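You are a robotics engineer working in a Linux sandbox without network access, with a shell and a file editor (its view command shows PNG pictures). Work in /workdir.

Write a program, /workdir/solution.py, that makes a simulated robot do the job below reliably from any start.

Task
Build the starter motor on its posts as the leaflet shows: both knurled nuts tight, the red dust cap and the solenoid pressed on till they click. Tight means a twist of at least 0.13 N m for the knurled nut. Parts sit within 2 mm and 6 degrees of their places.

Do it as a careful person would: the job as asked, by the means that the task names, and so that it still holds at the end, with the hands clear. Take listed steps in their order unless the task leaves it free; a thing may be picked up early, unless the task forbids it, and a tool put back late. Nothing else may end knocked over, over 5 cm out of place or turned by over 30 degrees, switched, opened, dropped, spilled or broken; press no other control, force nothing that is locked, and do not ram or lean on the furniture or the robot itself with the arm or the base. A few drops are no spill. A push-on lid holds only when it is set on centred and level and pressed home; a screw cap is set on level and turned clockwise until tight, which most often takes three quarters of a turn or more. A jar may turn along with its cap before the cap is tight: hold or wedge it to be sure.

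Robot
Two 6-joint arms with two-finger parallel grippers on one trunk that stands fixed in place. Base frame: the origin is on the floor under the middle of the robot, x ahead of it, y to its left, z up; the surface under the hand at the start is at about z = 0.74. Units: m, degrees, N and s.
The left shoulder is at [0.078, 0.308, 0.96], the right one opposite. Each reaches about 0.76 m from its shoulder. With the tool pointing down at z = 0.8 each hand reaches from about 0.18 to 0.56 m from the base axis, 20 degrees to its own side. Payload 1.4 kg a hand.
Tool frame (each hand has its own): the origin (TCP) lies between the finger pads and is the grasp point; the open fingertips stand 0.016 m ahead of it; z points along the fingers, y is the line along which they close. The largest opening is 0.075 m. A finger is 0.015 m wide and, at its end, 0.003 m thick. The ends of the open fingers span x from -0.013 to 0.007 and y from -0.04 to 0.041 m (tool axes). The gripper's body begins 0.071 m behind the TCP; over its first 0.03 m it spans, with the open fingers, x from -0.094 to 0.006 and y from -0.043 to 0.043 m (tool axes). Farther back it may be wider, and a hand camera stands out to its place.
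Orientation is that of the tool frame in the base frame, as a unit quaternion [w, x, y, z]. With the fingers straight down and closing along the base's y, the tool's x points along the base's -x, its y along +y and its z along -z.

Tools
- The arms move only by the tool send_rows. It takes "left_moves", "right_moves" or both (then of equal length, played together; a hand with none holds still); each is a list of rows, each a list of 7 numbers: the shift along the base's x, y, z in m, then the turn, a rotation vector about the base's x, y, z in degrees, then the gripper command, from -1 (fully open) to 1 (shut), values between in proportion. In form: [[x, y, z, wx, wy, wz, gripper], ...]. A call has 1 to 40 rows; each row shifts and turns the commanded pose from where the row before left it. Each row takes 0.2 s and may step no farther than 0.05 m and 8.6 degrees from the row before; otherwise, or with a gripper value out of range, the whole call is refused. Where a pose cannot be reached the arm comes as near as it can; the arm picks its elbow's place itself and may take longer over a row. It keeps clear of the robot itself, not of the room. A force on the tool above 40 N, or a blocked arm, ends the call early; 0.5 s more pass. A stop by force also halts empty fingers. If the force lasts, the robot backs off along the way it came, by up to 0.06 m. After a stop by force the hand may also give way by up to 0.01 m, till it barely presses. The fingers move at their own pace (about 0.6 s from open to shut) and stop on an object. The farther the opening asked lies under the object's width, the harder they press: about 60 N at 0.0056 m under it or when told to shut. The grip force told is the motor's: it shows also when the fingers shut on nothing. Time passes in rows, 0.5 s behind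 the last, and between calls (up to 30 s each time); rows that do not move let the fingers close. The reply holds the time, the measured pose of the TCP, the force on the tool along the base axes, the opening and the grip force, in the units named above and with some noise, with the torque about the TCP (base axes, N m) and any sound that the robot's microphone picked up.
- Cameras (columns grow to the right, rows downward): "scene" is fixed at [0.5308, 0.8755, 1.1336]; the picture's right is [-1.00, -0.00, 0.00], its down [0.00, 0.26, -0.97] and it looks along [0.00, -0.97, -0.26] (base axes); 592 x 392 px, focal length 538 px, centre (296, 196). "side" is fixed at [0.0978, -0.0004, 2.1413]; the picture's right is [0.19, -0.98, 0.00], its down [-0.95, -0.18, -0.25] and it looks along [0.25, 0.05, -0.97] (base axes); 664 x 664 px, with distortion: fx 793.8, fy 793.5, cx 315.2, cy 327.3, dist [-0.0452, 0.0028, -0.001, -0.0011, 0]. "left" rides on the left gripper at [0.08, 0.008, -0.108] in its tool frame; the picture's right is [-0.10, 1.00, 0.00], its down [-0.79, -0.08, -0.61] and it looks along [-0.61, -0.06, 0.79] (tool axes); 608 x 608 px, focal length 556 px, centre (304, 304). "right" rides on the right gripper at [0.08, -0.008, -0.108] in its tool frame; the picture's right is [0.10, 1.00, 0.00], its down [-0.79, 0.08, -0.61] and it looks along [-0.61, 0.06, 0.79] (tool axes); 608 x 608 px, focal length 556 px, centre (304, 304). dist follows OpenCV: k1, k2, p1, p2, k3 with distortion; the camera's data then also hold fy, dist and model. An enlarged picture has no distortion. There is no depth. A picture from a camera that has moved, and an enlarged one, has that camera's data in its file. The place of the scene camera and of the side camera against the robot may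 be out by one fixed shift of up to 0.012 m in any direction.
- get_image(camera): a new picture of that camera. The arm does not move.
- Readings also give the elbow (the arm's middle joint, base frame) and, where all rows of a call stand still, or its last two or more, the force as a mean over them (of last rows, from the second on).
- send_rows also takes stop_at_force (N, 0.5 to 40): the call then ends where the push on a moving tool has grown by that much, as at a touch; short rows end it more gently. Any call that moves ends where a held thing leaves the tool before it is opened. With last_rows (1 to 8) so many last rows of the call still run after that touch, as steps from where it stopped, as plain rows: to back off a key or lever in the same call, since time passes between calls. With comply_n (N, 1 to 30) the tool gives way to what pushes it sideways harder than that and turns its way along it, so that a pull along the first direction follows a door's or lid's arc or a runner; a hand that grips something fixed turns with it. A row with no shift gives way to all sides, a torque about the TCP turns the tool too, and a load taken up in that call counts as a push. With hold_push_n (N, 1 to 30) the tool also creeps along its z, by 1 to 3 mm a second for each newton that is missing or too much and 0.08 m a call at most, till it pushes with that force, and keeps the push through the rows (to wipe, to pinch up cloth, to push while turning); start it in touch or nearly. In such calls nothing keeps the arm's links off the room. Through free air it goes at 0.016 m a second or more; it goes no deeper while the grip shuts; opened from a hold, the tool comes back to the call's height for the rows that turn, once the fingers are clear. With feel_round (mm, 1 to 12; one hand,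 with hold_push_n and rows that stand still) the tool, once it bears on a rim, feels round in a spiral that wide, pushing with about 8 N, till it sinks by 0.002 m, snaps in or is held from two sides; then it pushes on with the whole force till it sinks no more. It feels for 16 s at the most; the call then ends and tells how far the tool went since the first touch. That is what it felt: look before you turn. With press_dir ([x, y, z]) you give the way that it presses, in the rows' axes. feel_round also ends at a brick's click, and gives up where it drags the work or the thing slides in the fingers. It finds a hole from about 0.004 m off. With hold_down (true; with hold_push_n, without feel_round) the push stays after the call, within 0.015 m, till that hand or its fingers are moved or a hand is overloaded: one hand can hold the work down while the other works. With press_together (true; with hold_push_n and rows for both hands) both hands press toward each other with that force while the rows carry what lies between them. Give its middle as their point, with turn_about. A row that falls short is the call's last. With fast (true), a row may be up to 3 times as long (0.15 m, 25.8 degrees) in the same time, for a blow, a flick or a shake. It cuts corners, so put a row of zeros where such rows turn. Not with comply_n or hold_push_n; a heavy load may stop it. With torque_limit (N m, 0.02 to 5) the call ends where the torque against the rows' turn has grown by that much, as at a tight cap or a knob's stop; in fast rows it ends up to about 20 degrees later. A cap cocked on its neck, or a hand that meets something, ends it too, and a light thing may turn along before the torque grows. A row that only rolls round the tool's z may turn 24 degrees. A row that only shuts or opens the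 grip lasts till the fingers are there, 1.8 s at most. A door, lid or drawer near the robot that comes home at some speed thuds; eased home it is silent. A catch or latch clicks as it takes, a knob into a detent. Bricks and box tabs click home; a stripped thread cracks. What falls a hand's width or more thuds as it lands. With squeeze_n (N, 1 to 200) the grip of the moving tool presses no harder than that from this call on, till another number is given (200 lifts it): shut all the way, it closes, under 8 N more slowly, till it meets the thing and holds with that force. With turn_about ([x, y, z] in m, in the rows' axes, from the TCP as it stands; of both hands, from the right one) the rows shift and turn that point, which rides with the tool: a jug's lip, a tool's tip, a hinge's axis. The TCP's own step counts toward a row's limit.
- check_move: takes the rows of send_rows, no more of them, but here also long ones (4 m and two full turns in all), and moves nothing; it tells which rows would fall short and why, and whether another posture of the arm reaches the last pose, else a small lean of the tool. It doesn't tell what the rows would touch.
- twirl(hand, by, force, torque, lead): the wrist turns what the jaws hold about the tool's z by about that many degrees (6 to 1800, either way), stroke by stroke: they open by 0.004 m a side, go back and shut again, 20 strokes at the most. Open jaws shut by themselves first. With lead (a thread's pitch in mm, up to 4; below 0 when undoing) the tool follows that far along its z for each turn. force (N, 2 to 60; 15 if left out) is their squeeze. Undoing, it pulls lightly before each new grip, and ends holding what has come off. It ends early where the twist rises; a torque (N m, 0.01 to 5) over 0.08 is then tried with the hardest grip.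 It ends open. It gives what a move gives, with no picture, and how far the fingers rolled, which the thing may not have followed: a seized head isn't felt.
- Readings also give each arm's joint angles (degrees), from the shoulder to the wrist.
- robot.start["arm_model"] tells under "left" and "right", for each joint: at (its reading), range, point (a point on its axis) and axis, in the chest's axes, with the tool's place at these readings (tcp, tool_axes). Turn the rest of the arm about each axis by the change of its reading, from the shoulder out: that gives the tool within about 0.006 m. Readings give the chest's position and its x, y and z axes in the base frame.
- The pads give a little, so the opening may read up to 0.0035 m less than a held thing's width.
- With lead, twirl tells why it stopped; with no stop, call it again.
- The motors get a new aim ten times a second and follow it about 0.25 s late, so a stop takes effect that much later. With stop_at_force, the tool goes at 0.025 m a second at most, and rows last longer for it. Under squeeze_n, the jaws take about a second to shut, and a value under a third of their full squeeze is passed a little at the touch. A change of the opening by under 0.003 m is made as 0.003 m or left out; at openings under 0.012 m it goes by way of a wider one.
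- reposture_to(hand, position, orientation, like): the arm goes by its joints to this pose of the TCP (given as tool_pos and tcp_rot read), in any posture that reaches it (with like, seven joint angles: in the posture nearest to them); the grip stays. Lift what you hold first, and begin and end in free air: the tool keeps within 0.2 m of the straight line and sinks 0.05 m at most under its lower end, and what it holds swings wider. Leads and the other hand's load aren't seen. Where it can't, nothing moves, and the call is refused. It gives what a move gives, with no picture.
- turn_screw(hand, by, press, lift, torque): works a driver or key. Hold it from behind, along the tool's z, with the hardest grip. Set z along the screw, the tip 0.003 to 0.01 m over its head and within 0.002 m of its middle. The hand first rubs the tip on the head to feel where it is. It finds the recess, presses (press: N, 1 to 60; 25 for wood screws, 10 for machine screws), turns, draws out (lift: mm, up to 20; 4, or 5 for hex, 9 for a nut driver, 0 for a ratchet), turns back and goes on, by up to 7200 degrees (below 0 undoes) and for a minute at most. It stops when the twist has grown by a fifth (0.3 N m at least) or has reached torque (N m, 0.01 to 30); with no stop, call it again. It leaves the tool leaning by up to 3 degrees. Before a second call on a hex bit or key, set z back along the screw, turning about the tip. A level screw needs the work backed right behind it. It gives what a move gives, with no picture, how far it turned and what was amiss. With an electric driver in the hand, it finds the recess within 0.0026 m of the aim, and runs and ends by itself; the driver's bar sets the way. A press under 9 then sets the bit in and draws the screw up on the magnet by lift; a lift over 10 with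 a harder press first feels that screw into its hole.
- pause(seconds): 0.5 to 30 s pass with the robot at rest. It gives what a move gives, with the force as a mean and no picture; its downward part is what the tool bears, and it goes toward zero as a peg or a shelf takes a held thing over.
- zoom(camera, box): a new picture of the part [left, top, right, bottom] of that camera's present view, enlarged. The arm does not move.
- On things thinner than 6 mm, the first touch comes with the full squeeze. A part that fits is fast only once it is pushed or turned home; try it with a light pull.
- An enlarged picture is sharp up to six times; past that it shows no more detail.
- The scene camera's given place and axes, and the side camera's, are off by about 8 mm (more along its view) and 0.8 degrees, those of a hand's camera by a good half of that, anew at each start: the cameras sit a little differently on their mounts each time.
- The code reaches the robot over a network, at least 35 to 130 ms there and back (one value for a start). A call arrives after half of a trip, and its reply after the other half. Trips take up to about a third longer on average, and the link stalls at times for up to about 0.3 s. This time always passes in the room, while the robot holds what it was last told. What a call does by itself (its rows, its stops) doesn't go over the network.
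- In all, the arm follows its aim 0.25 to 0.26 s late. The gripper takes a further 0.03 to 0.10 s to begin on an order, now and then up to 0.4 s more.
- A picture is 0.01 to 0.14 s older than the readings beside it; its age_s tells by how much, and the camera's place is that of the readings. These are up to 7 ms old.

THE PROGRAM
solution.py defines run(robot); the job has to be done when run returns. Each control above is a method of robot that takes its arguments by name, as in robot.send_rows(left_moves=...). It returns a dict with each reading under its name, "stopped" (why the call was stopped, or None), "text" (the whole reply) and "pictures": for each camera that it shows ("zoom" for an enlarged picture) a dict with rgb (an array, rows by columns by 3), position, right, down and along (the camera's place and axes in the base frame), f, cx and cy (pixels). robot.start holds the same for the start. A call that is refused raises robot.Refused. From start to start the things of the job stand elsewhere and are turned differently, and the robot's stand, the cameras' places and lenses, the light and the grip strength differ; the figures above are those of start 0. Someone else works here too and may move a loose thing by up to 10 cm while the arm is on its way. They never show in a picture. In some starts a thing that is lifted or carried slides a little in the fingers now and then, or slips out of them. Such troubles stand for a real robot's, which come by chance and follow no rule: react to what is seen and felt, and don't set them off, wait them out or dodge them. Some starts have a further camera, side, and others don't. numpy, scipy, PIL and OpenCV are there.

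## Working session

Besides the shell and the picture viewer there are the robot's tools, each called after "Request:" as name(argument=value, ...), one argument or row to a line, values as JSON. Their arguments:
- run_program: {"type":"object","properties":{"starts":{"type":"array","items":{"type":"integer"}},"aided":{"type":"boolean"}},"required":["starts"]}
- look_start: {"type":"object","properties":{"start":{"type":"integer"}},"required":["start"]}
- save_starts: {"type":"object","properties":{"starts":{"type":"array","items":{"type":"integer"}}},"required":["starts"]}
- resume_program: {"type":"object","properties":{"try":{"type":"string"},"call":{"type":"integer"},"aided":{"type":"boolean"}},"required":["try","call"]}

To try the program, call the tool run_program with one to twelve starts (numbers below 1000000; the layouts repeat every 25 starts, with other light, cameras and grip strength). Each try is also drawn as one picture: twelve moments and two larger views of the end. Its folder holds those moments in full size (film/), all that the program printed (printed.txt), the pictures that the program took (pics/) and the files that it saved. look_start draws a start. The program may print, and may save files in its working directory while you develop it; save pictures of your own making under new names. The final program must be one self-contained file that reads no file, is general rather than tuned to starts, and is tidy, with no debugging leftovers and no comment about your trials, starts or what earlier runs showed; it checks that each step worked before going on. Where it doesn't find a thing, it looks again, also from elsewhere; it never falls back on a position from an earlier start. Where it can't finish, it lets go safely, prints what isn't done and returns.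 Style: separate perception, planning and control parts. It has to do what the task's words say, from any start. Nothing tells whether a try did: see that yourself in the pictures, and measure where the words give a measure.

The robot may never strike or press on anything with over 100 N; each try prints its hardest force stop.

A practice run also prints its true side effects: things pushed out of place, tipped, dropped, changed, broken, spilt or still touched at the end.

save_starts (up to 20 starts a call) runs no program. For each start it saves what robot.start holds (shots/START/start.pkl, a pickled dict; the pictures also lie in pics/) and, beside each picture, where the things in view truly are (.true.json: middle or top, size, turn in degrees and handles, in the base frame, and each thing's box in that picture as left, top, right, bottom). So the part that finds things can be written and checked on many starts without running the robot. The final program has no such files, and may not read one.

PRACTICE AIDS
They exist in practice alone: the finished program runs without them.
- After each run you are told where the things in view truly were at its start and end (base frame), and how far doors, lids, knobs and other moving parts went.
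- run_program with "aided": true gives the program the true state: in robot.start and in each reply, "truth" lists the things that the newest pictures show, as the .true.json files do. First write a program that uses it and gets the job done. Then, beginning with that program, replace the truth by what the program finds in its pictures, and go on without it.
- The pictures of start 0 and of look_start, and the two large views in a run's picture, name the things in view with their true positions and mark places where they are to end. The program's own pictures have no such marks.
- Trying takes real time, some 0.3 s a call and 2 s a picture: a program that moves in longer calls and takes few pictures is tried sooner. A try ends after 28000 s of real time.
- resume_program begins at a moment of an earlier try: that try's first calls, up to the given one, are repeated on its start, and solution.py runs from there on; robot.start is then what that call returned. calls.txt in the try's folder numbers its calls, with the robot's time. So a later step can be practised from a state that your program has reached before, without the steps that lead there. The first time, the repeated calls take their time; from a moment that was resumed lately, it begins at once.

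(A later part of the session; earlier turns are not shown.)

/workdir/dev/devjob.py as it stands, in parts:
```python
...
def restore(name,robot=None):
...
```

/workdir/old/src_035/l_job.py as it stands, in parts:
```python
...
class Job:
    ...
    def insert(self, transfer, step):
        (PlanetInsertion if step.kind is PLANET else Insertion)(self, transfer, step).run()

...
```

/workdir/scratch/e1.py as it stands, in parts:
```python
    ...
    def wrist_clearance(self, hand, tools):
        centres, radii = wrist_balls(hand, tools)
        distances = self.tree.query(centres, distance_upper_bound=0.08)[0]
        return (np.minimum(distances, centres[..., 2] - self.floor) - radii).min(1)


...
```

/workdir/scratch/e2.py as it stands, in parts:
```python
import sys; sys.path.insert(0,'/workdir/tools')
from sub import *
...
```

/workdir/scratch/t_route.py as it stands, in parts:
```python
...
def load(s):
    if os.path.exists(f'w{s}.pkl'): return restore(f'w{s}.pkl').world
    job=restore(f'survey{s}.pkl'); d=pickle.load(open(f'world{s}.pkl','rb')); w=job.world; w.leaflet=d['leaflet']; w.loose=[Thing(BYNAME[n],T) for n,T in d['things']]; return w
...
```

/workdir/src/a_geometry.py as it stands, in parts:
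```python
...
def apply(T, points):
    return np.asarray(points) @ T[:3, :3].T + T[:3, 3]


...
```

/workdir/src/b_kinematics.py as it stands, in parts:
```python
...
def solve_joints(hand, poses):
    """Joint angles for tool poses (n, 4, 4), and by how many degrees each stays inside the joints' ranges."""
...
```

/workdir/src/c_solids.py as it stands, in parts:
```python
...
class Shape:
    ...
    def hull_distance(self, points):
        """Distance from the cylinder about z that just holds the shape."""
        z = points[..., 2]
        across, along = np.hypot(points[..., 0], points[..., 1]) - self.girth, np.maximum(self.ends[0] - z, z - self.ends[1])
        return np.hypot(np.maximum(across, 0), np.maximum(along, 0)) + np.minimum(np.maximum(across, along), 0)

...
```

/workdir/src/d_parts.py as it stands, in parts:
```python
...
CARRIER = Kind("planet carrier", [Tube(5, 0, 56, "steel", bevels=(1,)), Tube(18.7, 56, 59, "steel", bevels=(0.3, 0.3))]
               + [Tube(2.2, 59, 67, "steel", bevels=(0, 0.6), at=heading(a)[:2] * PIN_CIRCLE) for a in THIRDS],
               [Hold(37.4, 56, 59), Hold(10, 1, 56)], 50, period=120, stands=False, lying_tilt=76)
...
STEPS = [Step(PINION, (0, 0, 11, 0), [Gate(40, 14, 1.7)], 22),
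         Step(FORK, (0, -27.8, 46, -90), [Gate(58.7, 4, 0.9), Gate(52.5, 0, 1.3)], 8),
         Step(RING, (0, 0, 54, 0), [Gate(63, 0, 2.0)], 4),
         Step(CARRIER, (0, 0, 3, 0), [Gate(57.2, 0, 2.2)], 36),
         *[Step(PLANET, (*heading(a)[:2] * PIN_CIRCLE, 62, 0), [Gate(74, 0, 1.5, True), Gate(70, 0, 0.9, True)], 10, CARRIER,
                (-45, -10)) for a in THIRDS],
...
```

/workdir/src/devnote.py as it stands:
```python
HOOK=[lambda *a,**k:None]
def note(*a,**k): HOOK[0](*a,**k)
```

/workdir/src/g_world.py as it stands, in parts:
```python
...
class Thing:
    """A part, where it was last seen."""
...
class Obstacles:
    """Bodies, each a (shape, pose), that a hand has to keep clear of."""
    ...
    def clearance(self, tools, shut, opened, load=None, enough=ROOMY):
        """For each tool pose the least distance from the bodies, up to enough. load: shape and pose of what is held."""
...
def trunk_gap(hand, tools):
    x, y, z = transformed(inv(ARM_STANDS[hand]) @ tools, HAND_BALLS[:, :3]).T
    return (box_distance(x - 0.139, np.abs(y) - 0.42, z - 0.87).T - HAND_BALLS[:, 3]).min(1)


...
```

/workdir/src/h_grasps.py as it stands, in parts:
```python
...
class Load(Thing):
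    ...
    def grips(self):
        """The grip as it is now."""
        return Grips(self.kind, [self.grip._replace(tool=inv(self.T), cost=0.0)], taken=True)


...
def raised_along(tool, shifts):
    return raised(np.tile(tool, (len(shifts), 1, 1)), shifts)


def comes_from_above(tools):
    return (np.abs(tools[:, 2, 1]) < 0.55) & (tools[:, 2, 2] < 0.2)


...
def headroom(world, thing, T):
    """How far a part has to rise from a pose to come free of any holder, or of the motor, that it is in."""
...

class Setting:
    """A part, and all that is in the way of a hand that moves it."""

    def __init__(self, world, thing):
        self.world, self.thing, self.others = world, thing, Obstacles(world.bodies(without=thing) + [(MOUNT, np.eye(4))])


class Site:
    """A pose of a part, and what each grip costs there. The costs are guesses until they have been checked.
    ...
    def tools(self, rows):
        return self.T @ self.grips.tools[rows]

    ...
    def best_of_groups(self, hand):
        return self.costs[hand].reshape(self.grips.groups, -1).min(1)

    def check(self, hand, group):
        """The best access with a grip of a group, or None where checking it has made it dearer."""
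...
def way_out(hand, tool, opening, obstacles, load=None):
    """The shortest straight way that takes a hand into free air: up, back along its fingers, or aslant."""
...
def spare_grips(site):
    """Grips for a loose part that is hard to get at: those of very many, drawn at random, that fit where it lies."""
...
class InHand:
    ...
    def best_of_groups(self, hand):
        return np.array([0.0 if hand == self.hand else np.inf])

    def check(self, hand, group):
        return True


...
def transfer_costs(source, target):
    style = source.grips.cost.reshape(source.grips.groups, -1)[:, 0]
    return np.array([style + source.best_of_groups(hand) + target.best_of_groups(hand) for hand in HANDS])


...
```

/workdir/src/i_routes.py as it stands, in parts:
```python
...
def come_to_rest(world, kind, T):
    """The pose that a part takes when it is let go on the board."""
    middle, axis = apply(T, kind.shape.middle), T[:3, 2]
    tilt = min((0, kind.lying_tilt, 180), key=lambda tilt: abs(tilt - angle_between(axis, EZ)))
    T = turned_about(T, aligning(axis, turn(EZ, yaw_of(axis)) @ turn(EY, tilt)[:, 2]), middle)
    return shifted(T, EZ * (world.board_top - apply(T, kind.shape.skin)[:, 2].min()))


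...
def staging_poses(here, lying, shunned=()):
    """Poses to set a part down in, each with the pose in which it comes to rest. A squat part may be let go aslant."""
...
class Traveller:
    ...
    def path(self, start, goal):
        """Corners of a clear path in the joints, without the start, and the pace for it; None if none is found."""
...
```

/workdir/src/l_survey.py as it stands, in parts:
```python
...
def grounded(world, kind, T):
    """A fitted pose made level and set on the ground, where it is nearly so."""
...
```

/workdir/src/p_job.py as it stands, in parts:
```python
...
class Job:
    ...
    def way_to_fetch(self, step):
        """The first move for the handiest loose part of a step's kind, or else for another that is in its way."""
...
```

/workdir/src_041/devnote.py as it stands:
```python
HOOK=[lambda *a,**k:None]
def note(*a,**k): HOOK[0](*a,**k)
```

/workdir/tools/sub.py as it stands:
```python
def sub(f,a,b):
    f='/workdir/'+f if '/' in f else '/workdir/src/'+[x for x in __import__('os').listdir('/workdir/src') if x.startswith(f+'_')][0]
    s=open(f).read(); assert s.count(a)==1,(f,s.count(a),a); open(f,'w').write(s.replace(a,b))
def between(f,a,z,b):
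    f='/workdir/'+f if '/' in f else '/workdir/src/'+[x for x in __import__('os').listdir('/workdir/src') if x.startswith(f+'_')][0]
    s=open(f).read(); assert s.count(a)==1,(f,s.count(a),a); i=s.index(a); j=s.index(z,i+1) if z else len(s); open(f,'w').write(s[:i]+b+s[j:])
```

```bash
cd /workdir/scratch; cat > t_c43b.py <<'EOF'
from t_route import *
job=restore('/workdir/runs/041_start43/find141.pkl'); w=job.world; th=Thing(CARRIER,grounded(w,CARRIER,pickle.load(open('c43.pkl','rb')))); w.loose.append(th); st=STEPS[3]
print(th.middle/MM, w.board_top)
for tight in (False,True):
    S=Site(Setting(w,th),th.T,tight=tight)
    for h in HANDS:
        T=S.T@S.grips.tools; a=comes_from_above(T); q,m=solve_joints(h,T); b=a&(m>4.5); c=b&(trunk_gap(h,T)>3*MM); d=np.isfinite(S.costs[h])
        print(h,'attitude',a.sum(),'reach',b.sum(),'trunk',c.sum(),'ground',d.sum(), 'clear', np.sort(S.others.clearance(T[d],S.grips.width[d],S.grips.width[d]+10*MM))[-5:]/MM if d.any() else '')
    G=spare_grips(S); print('spare',G and G.groups)
for n in range(4):
    t=time.time(); tr=job.way_to_fetch(st); print(tr.target.thing.kind.name,tr.hand,tr.cost,tr.target.step is not None,time.time()-t)
    if tr.target.step: break
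    tr.target.thing.T=come_to_rest(w,tr.target.thing.kind,tr.target.T)
EOF
python3 t_c43b.py; cat ../src/d_parts.py | sed -n 1,162p
```

```text
[533.77 110.89 758.05] 0.7519148729958721
left attitude 1819 reach 351 trunk 351 ground 3 clear [-10.97  -9.32  -7.59]
right attitude 1819 reach 166 trunk 166 ground 2 clear [-9.32 -7.59]
spare 5
left attitude 1819 reach 351 trunk 351 ground 3 clear [-10.97  -9.32  -7.59]
right attitude 1819 reach 166 trunk 166 ground 2 clear [-9.32 -7.59]
spare 23
from c_solids import *
from collections import namedtuple

TABLE_HEIGHT, BOARD_THICKNESS = 0.74, 12 * MM
BOARD_HALF, BOARD_MIDDLE = np.array([0.15, 0.275]), np.array([24.7, -14.85, -0.8]) * MM
STUD, SEAT, PIN_CIRCLE = 38.0, -58.0, 13.5
FULL_OPENING = 75 * MM
FINGER_SECTIONS = np.array([(16, 5.4, -5.45, 2.7), (5.5, 5.6, -14.9, 4.35), (-14.5, 7.4, -28.9, 6.55),
                            (-36, 7.4, -51.4, 15.6), (-51.5, 7.4, -77.4, 22), (-71, 7.4, -96, 25)])


def finger_shape(side):
    """A finger in the tool frame, its pad at y = 0. Each section gives z, front x, back x and thickness."""
    outlines = [[(front, 0, z), (front, side * thick, z), (back, side * thick, z), (back, 0, z)]
                for z, front, back, thick in FINGER_SECTIONS]
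    return Shape([Block(a, b, "black") for a, b in zip(outlines, outlines[1:])])


FINGERS = {side: finger_shape(side) for side in (-1, 1)}
GRIPPER_BODY = Shape([box(-95, 7, -46, 46, -91, -67, "black"), box(-93, -73, -16, 16, -112, -91, "black"),
                      Tube(29, -195, -91, "black", at=(-44, 0))])
CAMERA_BODY = Shape([box(-20, 76, -12, 12, -131, -119, "black"),
                     Block(*([(x, y, z) for x, z in ((89, -105), (104, -120), (85, -139), (70, -124))]
                             for y in (-22, 22)), "black")])


def gripper_bodies(tool, width):
    return [(FINGERS[side], tool @ pose(p=EY * side * width / 2)) for side in (-1, 1)] + [(GRIPPER_BODY, tool)]


def housing_shape():
    """The housing on its posts. Its frame is the bench frame: z up from the board along the motor's axis."""
    slot, seat_slot, seat = (-90, 27), (90, 45), (0, SEAT)
    solids = [Tube(32, 53, 63, "steel", 26.25, (0.4, 0.5, 0, 1.2), notch=slot),
              Tube(32, 43, 53, "steel", 19.75, (0.5, 0.4), notch=slot),
              Tube(26.25, 43, 54, "steel", 18.55, (0, 0, 0, 1.2), notch=slot),
              Tube(22.4, 7.6, 43, "steel", 18.55, (1,)), Tube(18.55, 7.6, 11, "steel", 5.5),
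              Tube(23, 54, 63, "steel", 11.35, (0.4, 0.4, 0, 1.2), at=seat, notch=seat_slot),
              Tube(23, 43, 54, "steel", 5.6, (0.5, 0.4), at=seat, notch=seat_slot),
              Tube(9.9, -0.8, 43, "black", at=(0, -64))]
    for k in (-1, 1):
        post = (k * 53, 0)
        solids += [Tube(2.9, 54, 170, "steel", bevels=(0, 1), at=(k * STUD, 0)), Tube(9.9, -0.8, 43, "black", at=post),
                   Tube(10.95, 43, 54, "steel", 5.4, (0.4, 0.4), at=post),
                   Tube(5, 43, 56, "steel", bevels=(0, 1), at=post),
                   box(k * 30, k * 46, -9.05, 9.05, 43, 54, "steel"), box(k * 6.6, k * 15.5, -41, -28, 43, 62.7, "steel")]
    return Shape(solids, slot=SLOT)


SLOT = box(-6.55, 6.55, -56, -16, 45, 63.5, "steel")
HOUSING = housing_shape()
BOARD_TOP = Shape([box(-150, 150, -275, 275, -1.2, -1, "board").placed(pose(p=BOARD_MIDDLE))])

# A place to grip: its width and extent along the part's axis (mm), where its middle lies in the tool's x and y
# (mm), and the turns about the part's axis at which it exists (None: all round).
Hold = namedtuple("Hold", "width z0 z1 at turns", defaults=((0, 0), None))


class Kind:
    """A kind of part. period is the turn after which it looks the same (0: any); flips: the same upside down."""

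    def __init__(self, name, solids, holds, grams, period=0, flips=False, squeeze=40, stands=True, lying_tilt=90):
        self.name, self.shape, self.holds = name, Shape(solids), holds
        self.grams, self.period, self.flips, self.squeeze = grams, period, flips, squeeze
        self.stands, self.lying_tilt = stands, lying_tilt
        self.height = self.shape.skin[:, 2].max()


def fork_solids():
    solids = [box(-12, 31.5, -4, 4, 0, 4.3, "white"), box(-0.25, 7.3, -6.1, 6.1, 4.3, 16, "white"),
              prism([(-11.8, 8.2), (-11.8, -8.2), (-15.7, -3.65), (-15.7, 3.65)], 0, 4.3, "white")]
    for k in (-1, 1):
        solids += [prism([(-31.5, k * 15.1), (-19.5, k * 15.1), (-22.7, k * 11.6), (-31.5, k * 11.6)], 0, 4.3, "white"),
                   prism([(-19.5, k * 15.1), (-11.8, k * 8.2), (-15.7, k * 3.65), (-22.7, k * 11.6)], 0, 4.3, "white")]
    return solids


def walls(width, z0, z1, radius):
    return [Hold(width, z0, z1, (0, k * radius)) for k in (-1, 1)]


QUARTERS, THIRDS = (0, 90, 180, 270), (0, 120, 240)
PINION = Kind("pinion drive", [Tube(12.8, 0, 14.1, "dark", 5.2, rough=1.2), Tube(18, 14.1, 34.4, "brass", 5.2, (0.4, 0.4)),
                               Tube(11, 34.4, 41.9, "dark", 5.2, (0, 0.3, 0, 1.5))],
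              [Hold(22, 34.4, 42), Hold(36, 14, 34)], 180)
FORK = Kind("shift fork", fork_solids(),
            [Hold(7.55, 4.3, 16, (0, -3.5), (90,)), Hold(7.55, 4.3, 16, (0, 3.5), (270,)),
             Hold(12.2, 4.3, 16, (3.5, 0), (0,)), Hold(12.2, 4.3, 16, (-3.5, 0), (180,))], 5, period=360,
            lying_tilt=0)
RING = Kind("ring gear", [Tube(26, 0, 3.9, "blue", 5.2, (0.6, 0, 0, 1.6)), Tube(26, 3.9, 20, "blue", 22.2, (0, 0, 0, 1)),
                          Tube(22.2, 3.9, 16, "blue", 21.4, outline=False)], [Hold(52, 1, 20), *walls(3.8, 5, 20, 24.1)], 55)
CARRIER = Kind("planet carrier", [Tube(5, 0, 55, "steel", bevels=(2,)), Tube(18.95, 55, 58.9, "steel", bevels=(0.6, 0.6))]
               + [Tube(2.45, 58.9, 67.1, "steel", bevels=(0, 0.6), at=heading(a)[:2] * PIN_CIRCLE) for a in THIRDS],
               [Hold(37.9, 55.3, 58.7), Hold(10, 2, 55)], 50, period=120, stands=False, lying_tilt=76)
PLANET = Kind("planet gear", [Tube(8.5, 0, 8, "dark", 2.68, rough=0.4)], [Hold(16, 0, 8)], 10, flips=True, squeeze=25)
TOOTH_PITCH = 24
TOOTHED_PLANET = Shape([Tube(7.03, 0, 8.1, "dark", 2.69)] + [Tooth((6.88, 1.05), (8.49, 0.4), 8.1, a, "dark") for a in range(0, 360, TOOTH_PITCH)])
COVER = Kind("gear cover plate", [Tube(22, 0, 3, "brass", 5.5, (1,)), Tube(26, 3, 5, "brass", 5.5, (0.3, 0.3)),
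                                  Tube(10, 5, 13, "brass", 5.5, (0, 0.3, 0, 1.5))], [Hold(20, 5, 13)], 80,
             lying_tilt=0)
ARMATURE = Kind("armature", [Tube(5.2, 0, 8.8, "dark", rough=0.5), Tube(5.1, 8.8, 24.3, "steel"),
                             Tube(18.7, 24.3, 32.2, "copper", rough=0.5), Tube(21.3, 32.2, 64.3, "dark", rough=0.4),
                             Tube(18.7, 64.3, 71, "copper", rough=0.5), Tube(12.4, 71, 87, "copper", rough=0.3),
                             Tube(4, 87, 102, "steel", bevels=(0, 1.2))],
                [Hold(24.6, 71, 87), Hold(42.4, 32, 64), Hold(8, 87, 101)], 480, squeeze=60, stands=False)
LABEL = Label(30.1, 31.3, 51.6, 180, 50)
FRAME = Kind("field frame", [Tube(30, 0, 80, "black", 26.36, (0.4, 0.4, 1.2, 1.2)),
                             Tube(26.36, 14, 66, "black", 22.2, (0, 0, 1.2, 1.2)), LABEL],
             [Hold(60, 0, 80), *walls(3.64, 66, 80, 28.2)], 460, period=360, squeeze=60)
BRUSH_PLATE = Kind("brush plate", [Tube(26, 0, 4, "brown", 13.25, (1,)), Tube(30, 4, 6, "brown", 13.25, (0.4, 0.4))]
                   + [box(14.75, 23.75, -5, 5, 6, 14, "gold", yaw=a) for a in QUARTERS]
                   + [box(12.9, 14.75, -3.75, 3.75, 7.5, 13, "black", yaw=a) for a in QUARTERS],
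                   [Hold(47.5, 6, 14, turns=QUARTERS), Hold(60, 4, 6)], 30, period=90, lying_tilt=0)
BRACKET = Kind("end bracket", [Tube(29.9, 0, 10, "steel", 26.5, (0.4, 0.3)), Tube(29.9, 10, 14, "steel", 4.26, (0.3, 0.4)),
                               Tube(9.9, 14, 24, "steel", 4.26, (0, 0.4))]
               + [Tube(7.95, 8, 14, "steel", 3.3, (0.3, 0.3), at=(k * STUD, 0), notch=(90 + 90 * k, 40)) for k in (-1, 1)]
               + [box(k * 28, k * 33, -6.5, 6.5, 8, 14, "steel") for k in (-1, 1)],
               [Hold(20, 14, 24), Hold(60, 0, 14)], 90, period=180, lying_tilt=0)
CAP = Kind("dust cap", [Tube(13, 0, 9.5, "red", 10, (0.3, 0.2)), Tube(13, 9.5, 12, "red", 0, (0.2, 1))],
           [Hold(26, 0, 11)], 5, squeeze=20)
NUT = Kind("knurled nut", [Tube(6.8, 0, 1.2, "gold", 3.3, (0, 0, 1.1)), Tube(8.85, 1.2, 12, "gold", 3.2, rough=0.25)],
           [Hold(18, 1, 12)], 15, squeeze=25)
PLUNGER = Kind("solenoid plunger", [Tube(11, 0, 34, "steel", bevels=(1, 1.3)), Tube(3.9, 34, 45, "steel", bevels=(0, 1.2))],
               [Hold(22, 0, 33), Hold(8, 34, 44)], 60)
SPRING = Kind("return spring", [Tube(6.05, 0, 20.6, "dark", 5.05, rough=0.3)], [Hold(12.6, 0, 20.6)], 5, flips=True, squeeze=15)
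SOLENOID = Kind("solenoid", [Tube(21, 0, 48, "brass", 11.35, (0.3, 0.3, 2)), Tube(20, 48, 62, "black", 0, (0, 2))]
                + [prism([heading(a)[:2] * 6.4 + (k * 10, 0) for a in range(0, 360, 60)], 62, 65.8, "copper") for k in (-1, 1)]
                + [Tube(3.4, 65.8, 72.6, "copper", at=(k * 10, 0)) for k in (-1, 1)], [Hold(42, 0, 48)], 300, period=180, squeeze=60)
HOLDERS = Shape([Tube(13.7, -0.8, top, "white", 5.5, (0, 0.5, 0, 0.8), at=at) for at, top in (((133.2, -80.3), 40.7), ((124.5, 120.1), 20.7))])
LEAFLET = Shape([Block(*([(x + dx, y, z) for x, y, z in ((0, -210, 2), (0, 210, 2), (149, 210, 259), (149, -210, 259))]
                         for dx in (4, 0)), "white")])
KINDS = (PINION, FORK, RING, CARRIER, PLANET, COVER, ARMATURE, FRAME, BRUSH_PLATE, BRACKET, CAP, NUT, PLUNGER, SPRING,
         SOLENOID)

# A tight spot on a part's way down: the height of its foot there, the height on the part that meets the spot, the
# play (all mm), and whether the spot belongs to the step's base rather than to the housing.
Gate = namedtuple("Gate", "height lead play on_base", defaults=(False,))
# A step of the leaflet. seat: x, y, z (mm) and turn of the part in the bench frame. slide: how far above its seat
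# the part is guided well enough to be let go. base: an earlier part, with play of its own, that this one goes onto.
# tilts: how the tool may lean against the part's axis. lean: how far the part is held leaning toward the motor's axis.
ANY_TILT = -180, 180
Step = namedtuple("Step", "kind seat gates slide base tilts lean", defaults=(None, ANY_TILT, 0))
STEPS = [Step(PINION, (0, 0, 11, 0), [Gate(40, 14, 1.7)], 22),
         Step(FORK, (0, -27.8, 46, -90), [Gate(58.7, 4, 0.9), Gate(52.5, 0, 1.3)], 8),
         Step(RING, (0, 0, 54, 0), [Gate(63, 0, 2.0)], 4),
         Step(CARRIER, (0, 0, 3, 0), [Gate(58, 0, 2.2)], 36),
         *[Step(PLANET, (*heading(a)[:2] * PIN_CIRCLE, 62, 0), [Gate(74, 0, 1.5, True), Gate(70, 0, 0.9, True)], 10, CARRIER,
                (-45, -10), 7) for a in THIRDS],
         Step(COVER, (0, 0, 71, 0), [Gate(74, 0, 1.8)], 0),
         Step(ARMATURE, (0, 0, 62, 0), [Gate(84, 0, 1.6)], 0),
         Step(FRAME, (0, 0, 63, 0), [Gate(170, 0, 4), Gate(112, 14, 2.2, True), Gate(76, 0, 1.5)], 4, ARMATURE),
         Step(BRUSH_PLATE, (0, 0, 139, 45), [Gate(170, 0, 4), Gate(149, 0, 1.0, True)], 0, ARMATURE),
         Step(BRACKET, (0, 0, 145, 0), [Gate(162, 8, 1.3)], 4),
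         Step(CAP, (0, 0, 160, 0), [Gate(169, 0, 1.0)], 0),
         *[Step(NUT, (k * STUD, 0, 159, 0), [Gate(170, 0, 1.2)], 0) for k in (1, -1)],
         Step(PLUNGER, (0, SEAT, 54, 0), [Gate(63, 0, 1.7)], 3),
         Step(SPRING, (0, SEAT, 88.7, 0), [Gate(99.7, 0, 1.9, True)], 4, PLUNGER),
         Step(SOLENOID, (0, SEAT, 63, 0), [Gate(110, 0, 4, True), Gate(88, 0, 2.5, True)], 0, PLUNGER)]


def seat_pose(step):
    return pose(turn(EZ, step.seat[3]), np.array(step.seat[:3]) * MM)Traceback (most recent call last):
  File "/workdir/scratch/t_c43b.py", line 11, in <module>
    t=time.time(); tr=job.way_to_fetch(st); print(tr.target.thing.kind.name,tr.hand,tr.cost,tr.target.step is not None,time.time()-t)
                      ~~~~~~~~~~~~~~~~^^^^
  File "/workdir/src/p_job.py", line 40, in way_to_fetch
    raise Lost(step.kind, things[0].middle, "can't be gripped where it seems to lie")
j_arms.Lost: the planet carrier can't be gripped where it seems to lie
```

```bash
cd /workdir/scratch; cat > t_c43c.py <<'EOF'
from t_route import *
job=restore('/workdir/runs/041_start43/find141.pkl'); w=job.world; th=Thing(CARRIER,grounded(w,CARRIER,pickle.load(open('c43.pkl','rb')))); w.loose=[th] if len(sys.argv)>1 else w.loose+[th]; st=STEPS[3]
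for tight in (False,True):
    S=Site(Setting(w,th),th.T,tight=tight); G=spare_grips(S); A=Site(S.setting,th.T,grips=G,tight=tight)
    print('tight',tight,G.groups,[np.isfinite(A.costs[h]).sum() for h in HANDS])
    for h in HANDS:
        for g in range(G.groups):
            while np.isfinite(A.best_of_groups(h)[g]):
                a=A.check(h,g)
                if a: print(h,g,'cost %.1f'%a.cost,'contact %.0f tilt %.0f'%(G.contact[a.index]/MM,G.tilt[a.index]),'open',a.opening); break
    stages=[Site(S.setting,T,grips=G) for T,_ in staging_poses(S,True)]
    print(len(stages),[round(transfer_costs(A,s).min(),1) for s in stages])
EOF
python3 t_c43c.py; python3 t_c43c.py alone
```

```text
tight False 5 [np.int64(5), np.int64(2)]
24 [np.float64(inf), np.float64(inf), np.float64(inf), np.float64(inf), np.float64(inf), np.float64(inf), np.float64(inf), np.float64(inf), np.float64(inf), np.float64(inf), np.float64(inf), np.float64(inf), np.float64(inf), np.float64(inf), np.float64(inf), np.float64(inf), np.float64(inf), np.float64(inf), np.float64(inf), np.float64(inf), np.float64(inf), np.float64(inf), np.float64(inf), np.float64(inf)]
tight True 23 [np.int64(15), np.int64(4)]
24 [np.float64(inf), np.float64(inf), np.float64(inf), np.float64(inf), np.float64(inf), np.float64(inf), np.float64(inf), np.float64(inf), np.float64(inf), np.float64(inf), np.float64(inf), np.float64(inf), np.float64(inf), np.float64(inf), np.float64(inf), np.float64(inf), np.float64(inf), np.float64(inf), np.float64(inf), np.float64(inf), np.float64(inf), np.float64(inf), np.float64(inf), np.float64(inf)]
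tight False 74 [np.int64(73), np.int64(22)]
24 [np.float64(inf), np.float64(inf), np.float64(inf), np.float64(inf), np.float64(inf), np.float64(inf), np.float64(inf), np.float64(inf), np.float64(inf), np.float64(inf), np.float64(inf), np.float64(inf), np.float64(inf), np.float64(inf), np.float64(inf), np.float64(inf), np.float64(inf), np.float64(inf), np.float64(inf), np.float64(inf), np.float64(inf), np.float64(inf), np.float64(inf), np.float64(inf)]
tight True 98 [np.int64(76), np.int64(23)]
24 [np.float64(inf), np.float64(inf), np.float64(inf), np.float64(inf), np.float64(inf), np.float64(inf), np.float64(inf), np.float64(inf), np.float64(inf), np.float64(inf), np.float64(inf), np.float64(inf), np.float64(inf), np.float64(inf), np.float64(inf), np.float64(inf), np.float64(inf), np.float64(inf), np.float64(inf), np.float64(inf), np.float64(inf), np.float64(inf), np.float64(inf), np.float64(inf)]
```

```bash
cd /workdir/scratch; cat > t_c43d.py <<'EOF'
from t_route import *
job=restore('/workdir/runs/041_start43/find141.pkl'); w=job.world; th=Thing(CARRIER,grounded(w,CARRIER,pickle.load(open('c43.pkl','rb')))); w.loose=[th] if len(sys.argv)>1 else w.loose+[th]; st=STEPS[3]
S=Site(Setting(w,th),th.T); G=spare_grips(S); A=Site(S.setting,th.T,grips=G); print('headroom',A.headroom)
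for h in HANDS:
    for k in np.flatnonzero(np.isfinite(A.costs[h]))[:12]:
        tool=A.tools(k); op=G.width[k]+10*MM
        way=way_out(h,tool,op,[A.others,Obstacles([(th.kind.shape,A.T)])])
        rising=raised_along(tool,np.outer(np.linspace(0,A.headroom,6)[1:],EZ))
        print(h,k,'cost %.1f'%A.costs[h][k],'contact %.0f tilt %.0f'%(G.contact[k]/MM,G.tilt[k]),'z',tool[:3,2],'wrist',A.others.wrist_clearance(h,tool[None])/MM,'room',A.others.clearance(tool[None],G.width[k],op)/MM,way,A.others.clearance(rising,G.width[k],G.width[k]).min()/MM,way_out(h,rising[-1],G.width[k],[A.others],(th.kind.shape,inv(G.tools[k]))))
EOF
python3 t_c43d.py alone
```

```text
headroom 0.01
left 0 cost 1.0 contact 57 tilt 119 z [ 0.51  0.07 -0.86] wrist [175.1] room [14.] [ 0.   -0.    0.03] 14.0 None
left 3 cost 2.0 contact 57 tilt 110 z [ 0.37  0.15 -0.92] wrist [166.29] room [14.] [ 0.   -0.    0.03] 14.0 None
left 6 cost 1.9 contact 57 tilt 114 z [ 0.44 -0.04 -0.9 ] wrist [176.93] room [14.] [-0.    0.    0.03] 14.0 None
left 9 cost 2.1 contact 57 tilt 141 z [ 0.79  0.14 -0.59] wrist [153.55] room [8.36] [ 0.   -0.    0.03] 9.982302982253122 None
left 12 cost 3.2 contact 57 tilt 106 z [ 0.3   0.06 -0.95] wrist [168.93] room [14.] [ 0.   -0.    0.03] 14.0 None
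left 15 cost 4.0 contact 57 tilt 105 z [ 0.28  0.08 -0.96] wrist [170.52] room [14.] [ 0.   -0.    0.03] 14.0 None
left 18 cost 1.3 contact 57 tilt 136 z [ 0.73  0.07 -0.68] wrist [162.85] room [11.05] [ 0.   -0.    0.03] 12.564825979457346 None
left 21 cost 1.2 contact 57 tilt 125 z [ 0.59  0.09 -0.8 ] wrist [172.12] room [14.] [ 0.   -0.    0.03] 14.0 None
left 24 cost 2.1 contact 57 tilt 137 z [ 0.74  0.13 -0.66] wrist [159.01] room [10.18] [ 0.   -0.    0.03] 11.70755105667277 None
left 27 cost 1.1 contact 57 tilt 137 z [ 0.75  0.1  -0.65] wrist [159.06] room [10.08] [ 0.   -0.    0.03] 11.623181246804329 None
left 30 cost 2.4 contact 57 tilt 106 z [ 0.31  0.06 -0.95] wrist [171.28] room [14.] [ 0.   -0.    0.03] 14.0 None
left 33 cost 1.3 contact 57 tilt 123 z [ 0.57  0.05 -0.82] wrist [173.22] room [14.] [ 0.   -0.    0.03] 14.0 None
right 9 cost 2.1 contact 57 tilt 141 z [ 0.79  0.14 -0.59] wrist [-3.76] room [8.36] None 9.982302982253122 None
right 18 cost 1.5 contact 57 tilt 136 z [ 0.73  0.07 -0.68] wrist [26.23] room [11.05] [ 0.   -0.    0.03] 12.564825979457346 None
right 24 cost 2.1 contact 57 tilt 137 z [ 0.74  0.13 -0.66] wrist [11.77] room [10.18] [ 0.   -0.    0.03] 11.70755105667277 None
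right 27 cost 1.2 contact 57 tilt 137 z [ 0.75  0.1  -0.65] wrist [15.98] room [10.08] [ 0.   -0.    0.03] 11.623181246804329 None
right 42 cost 1.9 contact 57 tilt 139 z [ 0.77  0.11 -0.63] wrist [5.34] room [8.83] [ 0.   -0.    0.03] 10.413247147605581 None
right 45 cost 1.8 contact 57 tilt 142 z [ 0.8   0.07 -0.59] wrist [9.88] room [5.6] [ 0.   -0.    0.03] 7.238894619932253 None
right 54 cost 2.0 contact 57 tilt 131 z [ 0.68  0.1  -0.73] wrist [32.] room [13.98] [ 0.   -0.    0.03] 14.0 None
right 57 cost 1.7 contact 57 tilt 139 z [ 0.77  0.12 -0.63] wrist [5.99] room [8.52] [ 0.   -0.    0.03] 10.106847964259028 None
right 60 cost 1.2 contact 57 tilt 140 z [ 0.79  0.06 -0.61] wrist [14.93] room [7.64] [ 0.   -0.    0.03] 9.254466270683364 None
right 69 cost 3.9 contact 57 tilt 128 z [ 0.63  0.1  -0.77] wrist [32.18] room [14.] [ 0.   -0.    0.03] 14.0 None
right 87 cost 2.8 contact 57 tilt 130 z [ 0.66  0.11 -0.74] wrist [29.62] room [13.99] [ 0.   -0.    0.03] 14.0 None
right 96 cost 1.6 contact 57 tilt 132 z [ 0.68  0.12 -0.72] wrist [29.9] room [14.] [ 0.   -0.    0.03] 14.0 None
```

```bash
cd /workdir; grep -n "def hull_distance" -A8 src/c_solids.py; grep -n "def patches" -A16 src/c_solids.py; grep -n "headroom(" src/*.py
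```

```text
191:    def hull_distance(self, points):
192-        """Distance from the cylinder about z that just holds the shape."""
193-        z = points[..., 2]
194-        across, along = np.hypot(points[..., 0], points[..., 1]) - self.girth, np.maximum(self.ends[0] - z, z - self.ends[1])
195-        return np.hypot(np.maximum(across, 0), np.maximum(along, 0)) + np.minimum(np.maximum(across, along), 0)
196-
197-    @functools.lru_cache(64)
198-    def edges(self):
199-        """Rows of point, tangent, the normals of the two faces, and roughness."""
169:    def patches(self):
170-        """The outer surface in patches of equal count, the middlemost point of each first, and their radii."""
171-        groups = [self.skin[np.abs(self.distance(self.skin)) < 0.5 * MM]]
172-        while len(groups[0]) > PATCH_POINTS:
173-            groups = [half for g in groups for half in np.array_split(g[np.argsort(g[:, np.ptp(g, axis=0).argmax()])], 2)]
174-        points = np.array([np.resize(g[np.argsort(np.linalg.norm(g - g.mean(0), axis=1))], (PATCH_POINTS, 3)) for g in groups])
175-        return points, np.linalg.norm(points - points[:, :1], axis=2).max(1)
176-
177-    @functools.lru_cache(64)
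178-    def hulls(self):
179-        """For each solid the corners of its convex hull."""
180-        clouds = [np.vstack(list(s.surface())) for s in self.solids if not isinstance(s, Label)]
181-        return [cloud[ConvexHull(cloud).vertices] for cloud in clouds]
182-
183-    @functools.lru_cache(64)
184-    def bulk(self, nearest=-np.inf, farthest=0.0, count=200):
185-        """Points spread evenly through the shape, or through a layer between two distances (mm) from it."""
src/h_grasps.py:165:def headroom(world, thing, T):
src/h_grasps.py:189:        self.headroom = (step.gates[0].height - step.seat[2] + 12) * MM if step else headroom(self.world, self.thing, T)
```

```bash
cd /workdir; python3 - <<'EOF'
import sys; sys.path.insert(0,'/workdir/tools')
from sub import *
between('h','def headroom(world, thing, T):','class Setting','''def headroom(others, shape, T):
    """How far a part has to rise from a pose to come free of any holder that it is in, and of all else close round it."""
    points = others.points.reshape(-1, 3)
    level = points * [1, 1, 0] + EZ * apply(T, shape.middle)[2]
    around = shape.hull_distance(apply(inv(T), level)) < 3 * MM
    return max(points[around, 2].max(initial=0) - apply(T, shape.skin)[:, 2].min() + 5 * MM, 10 * MM)


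''')
sub('h','headroom(self.world, self.thing, T)','headroom(self.others, self.thing.kind.shape, T)')
EOF
cd scratch; python3 t_c43b.py; cat t_sv.py | head -30
```

```text
[533.77 110.89 758.05] 0.7519148729958721
left attitude 1819 reach 351 trunk 351 ground 3 clear [-10.97  -9.32  -7.59]
right attitude 1819 reach 166 trunk 166 ground 1 clear [-7.59]
spare 5
left attitude 1819 reach 351 trunk 351 ground 3 clear [-10.97  -9.32  -7.59]
right attitude 1819 reach 166 trunk 166 ground 1 clear [-7.59]
spare 23
planet carrier left 3.354436482903458 False 5.128144264221191
planet carrier right 3.587099917240936 True 1.122661828994751
import sys; sys.path.insert(0,'/workdir/dev')
import os; os.chdir('/workdir/scratch')
from devjob import *
from layouts import truth
import devnote
def load(s):
    job=restore(f'survey{s}.pkl'); V=job.saved['views']
    for v in V: v.hands=[]; job.sight.place(v)
    return job,V
def overlay(w,V,name):
    ims=[]
    for v in V[6:]:
        im=v.rgb[:,:,::-1].copy()
        for sh,T in [t.body for t in w.loose]+w.fixtures+[(Shape([box(-150,150,-275,275,-12,0,'x')]),pose(w.bench[:3,:3],[*w.board,w.board_top]))]:
            for u in v.project(apply(T,seen_edges(sh,T,v,(),300)[0])): cv2.circle(im,(int((u[0]-.5)*16),int((u[1]-.5)*16)),10,(0,255,0),-1,cv2.LINE_AA,4)
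        ims.append(im[:520])
    cv2.imwrite(name,np.vstack([np.hstack(ims[i:i+3]) for i in range(0,12,3)]),[1,88])
if __name__=='__main__':
  verbose='v' in sys.argv
  for s in [int(a) for a in sys.argv[1:] if a!='v']:
    job,V=load(s); w=job.world; t0=time.time()
    devnote.HOOK[0]=(lambda tag,**k: print('   ',k['kind'],k['merit'],k['credit'],k['at'].round(),k['fit'].scores,'%.0f'%(time.time()-t0))) if verbose else lambda *a,**k:0
    L=find_leaflet(V,w); w.leaflet=L; area=find_table(V,w)
    t1=time.time(); left=find_things(w,[st.kind for st in STEPS],V,area)
    print('START',s,'missing',[k.name for k in left],'%.0f+%.0f s'%(t1-t0,time.time()-t1))
    tr=truth(s); rows=[]
    for t in w.loose:
        m=[x for x in tr if BYNAME.get(x['name']) is t.kind]; x=min(m,key=lambda x:np.linalg.norm(x['centre']-t.middle)) if m else None
        rows.append((t,x,t.middle-x['centre'] if x else None))
    good=[r for r in rows if r[1] and np.linalg.norm(r[2])<.014]; out=[]
```

```bash
cd /workdir; for s in 31 33 38 41 44 112; do echo "== $s"; grep -B3 TROUBLE runs/041_start$s/notes.txt | grep -v "^--" | cut -c1-190 | grep -v candidate; done | head -150
```

```text
== 31
 80 187.2 locate score [0.6] n [352] moved [-1.3   0.96  0.2  -2.09  1.45 -0.06] paint 0.85
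 81 189.8 at grip miss [ 0.99  0.11  0.58  0.71 -0.58 -0.05]
 82 191.6 shut width 0.0344 miss [ 0.39  0.43  0.49  0.77 -0.46  0.04]
 83 194.0 TROUBLE trouble the grip has missed the pinion drive
 85 200.9 locate score [0.67] n [351] moved [-1.53 -0.23  0.43  1.44 -1.28  0.05] paint 0.84
 86 206.8 at grip miss [ 0.38  0.29  0.82 -0.04  0.01 -0.14]
 87 208.2 shut width 0.034 miss [-0.16  0.45  1.01  0.05 -0.06  0.  ]
 88 210.6 TROUBLE trouble the grip has missed the pinion drive
 90 223.3 locate score [0.69] n [391] moved [ 1.25  1.36 -0.11 -2.98  0.26  0.  ] paint 0.8
 91 226.1 at grip miss [ 0.52 -0.51  0.13  0.   -0.27  0.09]
 92 228.0 stopped text ['stopped in row 2 (left hand): the held thing left the tool; the commanded pose is now the measured one']
 93 228.0 TROUBLE trouble a move was cut short
 95 237.7 locate score [0.89] n [389] moved [-1.03 -0.59  0.24  3.07 -0.71 -0.26] paint 0.83
 96 241.5 at grip miss [-0.48  1.2  -0.86 -0.08  0.09  0.1 ]
 97 243.7 shut width 0.0208 miss [-0.39  1.32 -1.02 -0.09  0.08  0.17]
 98 252.3 TROUBLE trouble the pinion drive has left the hand
104 280.0 locate score [0.8] n [281] moved [ 0.56  0.23  0.35  0.4   0.19 -0.01] paint 0.85
105 283.9 at grip miss [-0.45  0.08 -0.18  0.31  0.34 -0.3 ]
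106 285.8 shut width 0.0276 miss [-0.81 -1.03 -0.1  -0.06  0.37  0.07]
107 288.2 TROUBLE trouble the grip has missed the pinion drive
110 307.5 at grip miss [ 0.09  0.06 -0.38 -0.19  0.25 -0.13]
111 309.4 shut width 0.0208 miss [-0.62 -0.33 -1.08 -0.39  0.24  0.07]
112 334.6 load score [0.69 0.78] n [308 255] anchors [0.75 0.79] moved [-0.91  2.56 -0.63  3.39  1.46 -0.86]
113 334.6 TROUBLE trouble the pinion drive has shifted in the hand
STEP s5 call 364 t 630 real 1273 in calls 802 cpu 161 MB 373
225 630.0 == kind planet gear hand left cost 4.6 tilt -20.0 lift 0.01 direct True
226 639.8 locate score [0.84] n [221] moved [-0.35 -0.28  0.28 -0.2  -0.38 25.67] paint 0.83
227 639.8 TROUBLE trouble the planet gear lies otherwise than was planned for
314 901.3 load score [0.83 0.85] n [584 120] anchors [0.74 0.72] moved [ 0.01  0.05 -0.01  0.02 -0.05 -0.15]
315 901.3 miss miss [ 0.7  -1.27 -3.7  -0.24 -0.03  0.02] foot [ 0.07  0.57 82.7 ]
316 903.0 load score [0.83 0.66] n [597 132] anchors [0.74 0.72] moved [-0.03  0.01  0.01  0.11 -0.05 35.94]
317 903.0 TROUBLE trouble the field frame has shifted in the hand
319 920.7 set over -0.010693340551704011 strain [-0.08  0.74  0.06 -0.28 -0.1  -0.05]
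320 923.1 == kind field frame hand left cost 0.7 tilt 20.0 lift 0.0 direct True
321 929.4 locate score [0.84] n [593] moved [  1.05   0.22  -0.13   0.12   0.02 -34.34] paint 0.82
322 929.4 TROUBLE trouble the field frame lies otherwise than was planned for
510 1612.6 at grip miss [ 0.13  0.65  2.43  0.14 -0.39 -0.33]
511 1614.8 shut width 0.012 miss [ 0.04  0.29  0.64  0.21 -0.42 -0.22]
512 1626.8 load score [0.7  0.65] n [90 28] anchors [0.69 0.71] moved [-0.98 -0.98  3.37  8.83 -4.73 -0.2 ]
513 1626.8 TROUBLE trouble the return spring has shifted in the hand
532 1720.3 == kind solenoid hand right cost 1.5 tilt 70.0 lift 0.0 direct True
533 1722.9 locate score [0.84] n [280] moved [-0.69 -0.89 -0.    0.88  2.22 -0.32] paint 0.85
534 1725.8 blocked strain [ 0.46 -1.47  2.18 -0.84  0.45  0.4 ]
535 1725.8 TROUBLE trouble the hand has met something
536 1727.5 == kind solenoid hand right cost 2.1 tilt 70.0 lift 0.0 direct True
537 1729.9 locate score [0.83] n [279] moved [-0.12  0.05  0.15  0.46  0.51  0.07] paint 0.85
538 1732.8 blocked strain [ 0.3  -2.1   1.24 -0.26  0.54  0.75]
539 1732.8 TROUBLE trouble the hand has met something
== 33
STEP s3 call 173 t 296 real 691 in calls 407 cpu 71 MB 352
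115 295.7 == kind planet carrier hand right cost 2.9 tilt 60.0 lift 0.021 direct True
116 307.0 locate score [0.27] n [356] moved [-5.55 -5.82 -0.37  2.1  -0.09 -3.57] paint 0.56
117 307.0 TROUBLE trouble the planet carrier is not where it was
129 353.4 at grip miss [-0.63  0.03 -0.75 -0.09 -0.07 -0.47]
130 354.9 shut width 0.0367 miss [ 0.29  0.39  1.57  0.07 -0.12 -0.46]
131 381.3 load score [0.6  0.54] n [334 281] anchors [0.84 0.74] moved [  1.54  -0.19   1.28   1.91  -1.91 -12.25]
132 381.3 TROUBLE trouble the planet carrier has shifted in the hand
144 441.8 touch before 0.2695155958692963 error 0.0835031573321876 strain [-0.03  0.52  0.1  -0.15  0.18 -0.12]
145 450.5 at grip miss [-0.34  0.35  0.48  0.04 -0.28  0.07]
146 452.5 shut width 0.0 miss [-0.94  1.09 -1.64  0.4  -0.12  0.21]
147 454.9 TROUBLE trouble the grip has missed the planet gear
280 641.8 swing foot [-1.07 -0.4  68.94] strain [ 0.07  0.55  0.27 -0.46  0.12  0.07]
281 641.8 load score [0.71 0.75] n [178 186] anchors [0.77 0.79] moved [ 0.03 -0.    0.03 -0.   -0.25  0.02]
282 641.8 caught? foot [-0.51 -0.49 70.26] tilt 1.5272834931063948 last 68.7342443830816
283 641.8 TROUBLE trouble the planet gear does not catch its pin
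439 967.6 swing foot [-0.15 -0.45 69.82] strain [ 0.12  0.47 -0.35  0.33  0.06 -0.17]
440 967.6 load score [0.72 0.7 ] n [160 177] anchors [0.8  0.78] moved [-0.01  0.01  0.21 -0.02 -0.1   0.13]
441 967.6 caught? foot [ 0.01 -0.35 70.98] tilt 0.5824925725929383 last 68.41432774887564
442 967.6 TROUBLE trouble the planet gear does not catch its pin
STEP s17 call 1269 t 1744 real 4900 in calls 4157 cpu 309 MB 355
682 1744.0 == kind solenoid hand right cost 1.7 tilt 50.0 lift 0.0 direct True
683 1749.8 locate score [0.82] n [325] moved [ 2.44 -0.44  0.32 -1.68 14.18 -3.16] paint 0.88
684 1749.8 TROUBLE trouble the solenoid lies otherwise than was planned for
== 38
 90 216.7 after score [0.77 0.88] n [112 179] moved [ 0.54 -0.04  0.5   0.21 -0.24 -0.03] anchors [0.82 0.79] paint 0.69
STEP s1 call 98 t 217 real 508 in calls 196 cpu 85 MB 357
 91 216.7 == kind shift fork hand left cost 4.0 tilt -40.0 lift 0.008 direct True
 92 216.7 TROUBLE trouble there is no clear way
 93 216.7 == kind shift fork hand left cost 4.7 tilt -40.0 lift 0.008 direct True
 94 216.7 TROUBLE trouble there is no clear way
 95 216.7 == kind shift fork hand left cost 5.4 tilt -40.0 lift 0.008 direct True
 96 216.7 TROUBLE trouble there is no clear way
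 97 216.7 == kind shift fork hand left cost 6.1 tilt -40.0 lift 0.008 direct True
 98 216.7 TROUBLE trouble there is no clear way
 99 216.7 == kind shift fork hand left cost 6.8 tilt -40.0 lift 0.008 direct True
100 216.7 TROUBLE trouble there is no clear way
101 216.7 == kind shift fork hand left cost 2.0 tilt -20.0 lift 0.0 direct False
102 216.7 TROUBLE trouble there is no clear way
172 524.8 at grip miss [ 0.17  0.02  0.39 -0.67 -0.62 -0.06]
173 527.2 shut width 0.0147 miss [-0.16  0.71  0.35 -0.5  -0.65 -0.05]
174 539.8 load score [0.73 0.87] n [175 160] anchors [0.79 0.78] moved [ 0.16  0.06  1.32  0.5  -0.22  0.13]
175 539.8 TROUBLE trouble the planet gear lies too deep in the hand
177 558.1 set over 0.8819729244184948 strain [-0.04  0.72 -0.04 -0.81 -0.03 -0.01]
178 560.3 == kind planet gear hand left cost 4.3 tilt -15.0 lift 0.01 direct True
179 562.5 locate score [0.88] n [215] moved [ 0.73 -0.18  0.31  0.18  0.69 24.4 ] paint 0.85
180 562.5 TROUBLE trouble the planet gear lies otherwise than was planned for
181 563.9 == kind planet gear hand left cost 4.3 tilt -15.0 lift 0.01 direct True
182 566.9 locate score [0.89] n [213] moved [-0.09  0.59  0.31  0.62 -0.27 23.86] paint 0.86
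183 566.9 TROUBLE trouble the planet gear lies otherwise than was planned for
STEP s6 call 320 t 608 real 1304 in calls 753 cpu 211 MB 357
202 607.6 == kind planet gear hand left cost 4.0 tilt -20.0 lift 0.01 direct True
203 623.1 locate score [0.88] n [221] moved [-0.83  1.19  0.29 -0.09 -0.35 15.33] paint 0.86
204 623.1 TROUBLE trouble the planet gear lies otherwise than was planned for
275 900.3 locate score [0.72] n [520] moved [-1.69 -0.86  0.04 -0.53 -0.21  0.  ] paint 0.82
276 905.7 at grip miss [-0.5   0.27  0.61  0.02 -0.33 -0.36]
277 907.1 shut width 0.0566 miss [ 1.12 -0.54  2.03 -0.04 -0.44 -0.3 ]
278 909.3 TROUBLE trouble the grip has missed the brush plate
STEP nuts call 688 t 1164 real 2591 in calls 1875 cpu 292 MB 357
363 1179.8 nut score [0.77 0.87] n [106 122] moved [-0.29 -0.06  5.51 -0.09 -0.01 -0.02] anchors [0.79 0.72]
364 1182.2 blocked strain [ 0.12 -0.84  2.14 -0.68  0.02  0.24]
365 1182.2 TROUBLE trouble the hand has met something
STEP s17 call 939 t 1553 real 4004 in calls 3254 cpu 320 MB 358
469 1553.1 == kind solenoid hand right cost 2.3 tilt -40.0 lift 0.0 direct True
470 1562.8 locate score [0.8] n [474] moved [  0.4    5.08   0.32 -15.66   0.58   0.03] paint 0.71
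471 1562.8 TROUBLE trouble the solenoid lies otherwise than was planned for
== 41
STEP s6 call 302 t 520 real 1166 in calls 724 cpu 144 MB 342
184 520.4 == kind planet gear hand right cost 2.9 tilt 50.0 lift 0.0 direct False
185 530.0 locate score [0.83] n [198] moved [-0.21 -1.56  0.31  0.09  0.22 15.93] paint 0.78
186 530.0 TROUBLE trouble the planet gear lies otherwise than was planned for
191 572.8 set over 0.9903176885296405 strain [ 0.13  0.44 -0.16  0.69  0.18  0.17]
192 575.0 == kind planet gear hand left cost 3.7 tilt -15.0 lift 0.01 direct True
193 579.5 locate score [0.87] n [216] moved [ 1.75 -3.16  0.2  -0.17  0.79 20.33] paint 0.87
194 579.5 TROUBLE trouble the planet gear lies otherwise than was planned for
195 580.8 == kind planet gear hand left cost 4.0 tilt -15.0 lift 0.01 direct True
196 587.6 locate score [0.86] n [216] moved [ 0.29  0.09  0.18  0.29 -1.26 23.8 ] paint 0.86
197 587.6 TROUBLE trouble the planet gear lies otherwise than was planned for
256 870.5 set over 0.7778792858929018 strain [-0.08  0.79  0.23 -0.35  0.14  0.11]
257 873.3 == kind field frame hand left cost 0.7 tilt 20.0 lift 0.0 direct True
258 876.4 locate score [0.66] n [541] moved [   2.26    0.83    0.09 -172.77  -50.44    0.41] paint 0.83
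259 876.4 TROUBLE trouble the field frame lies otherwise than was planned for
STEP s10 call 558 t 989 real 2100 in calls 1486 cpu 229 MB 342
292 989.0 == kind brush plate hand left cost 1.6 tilt 10.0 lift 0.0 direct True
293 998.1 locate score [0.07] n [523] moved [ 0.12 -2.74  0.   -0.1  -0.78  1.01] paint 0.0
294 998.1 TROUBLE trouble the brush plate is not where it was
STEP s17 call 944 t 1587 real 3778 in calls 3078 cpu 288 MB 343
452 1586.8 == kind solenoid hand right cost 1.9 tilt 100.0 lift 0.0 direct False
453 1596.7 locate score [0.47] n [313] moved [ 0.79  2.72  0.27 23.9   0.42  0.06] paint 0.76
454 1596.7 TROUBLE trouble the solenoid lies otherwise than was planned for
459 1626.3 load score [0.47 0.6 ] n [314 209] anchors [0.59 0.75] moved [ 0.06 -0.53 -0.92 -0.2  -0.3  -0.13]
460 1626.3 miss miss [ -0.6    1.06 -11.09  -0.16   0.97  -0.1 ] foot [  1.2   -0.74 124.09]
461 1629.6 blocked strain [-0.05  1.82 -0.11  1.66  0.82 -0.72]
462 1629.6 TROUBLE trouble the hand has met something
464 1651.5 set over -0.07514541021880206 strain [-0.34  0.57  0.29 -0.64  0.04 -0.2 ]
465 1653.7 == kind solenoid hand right cost 1.6 tilt 50.0 lift 0.0 direct True
466 1655.9 stopped text ['stopped in row 8 (right hand): the arm was blocked (forearm on something outside); the commanded pose is now the measured one']
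467 1655.9 TROUBLE trouble a move was cut short
468 1655.9 == kind solenoid hand right cost 2.3 tilt 50.0 lift 0.0 direct True
469 1659.5 locate score [0.54] n [300] moved [  0.91   0.34  -0.58  -0.5  -72.09   0.47] paint 0.65
```

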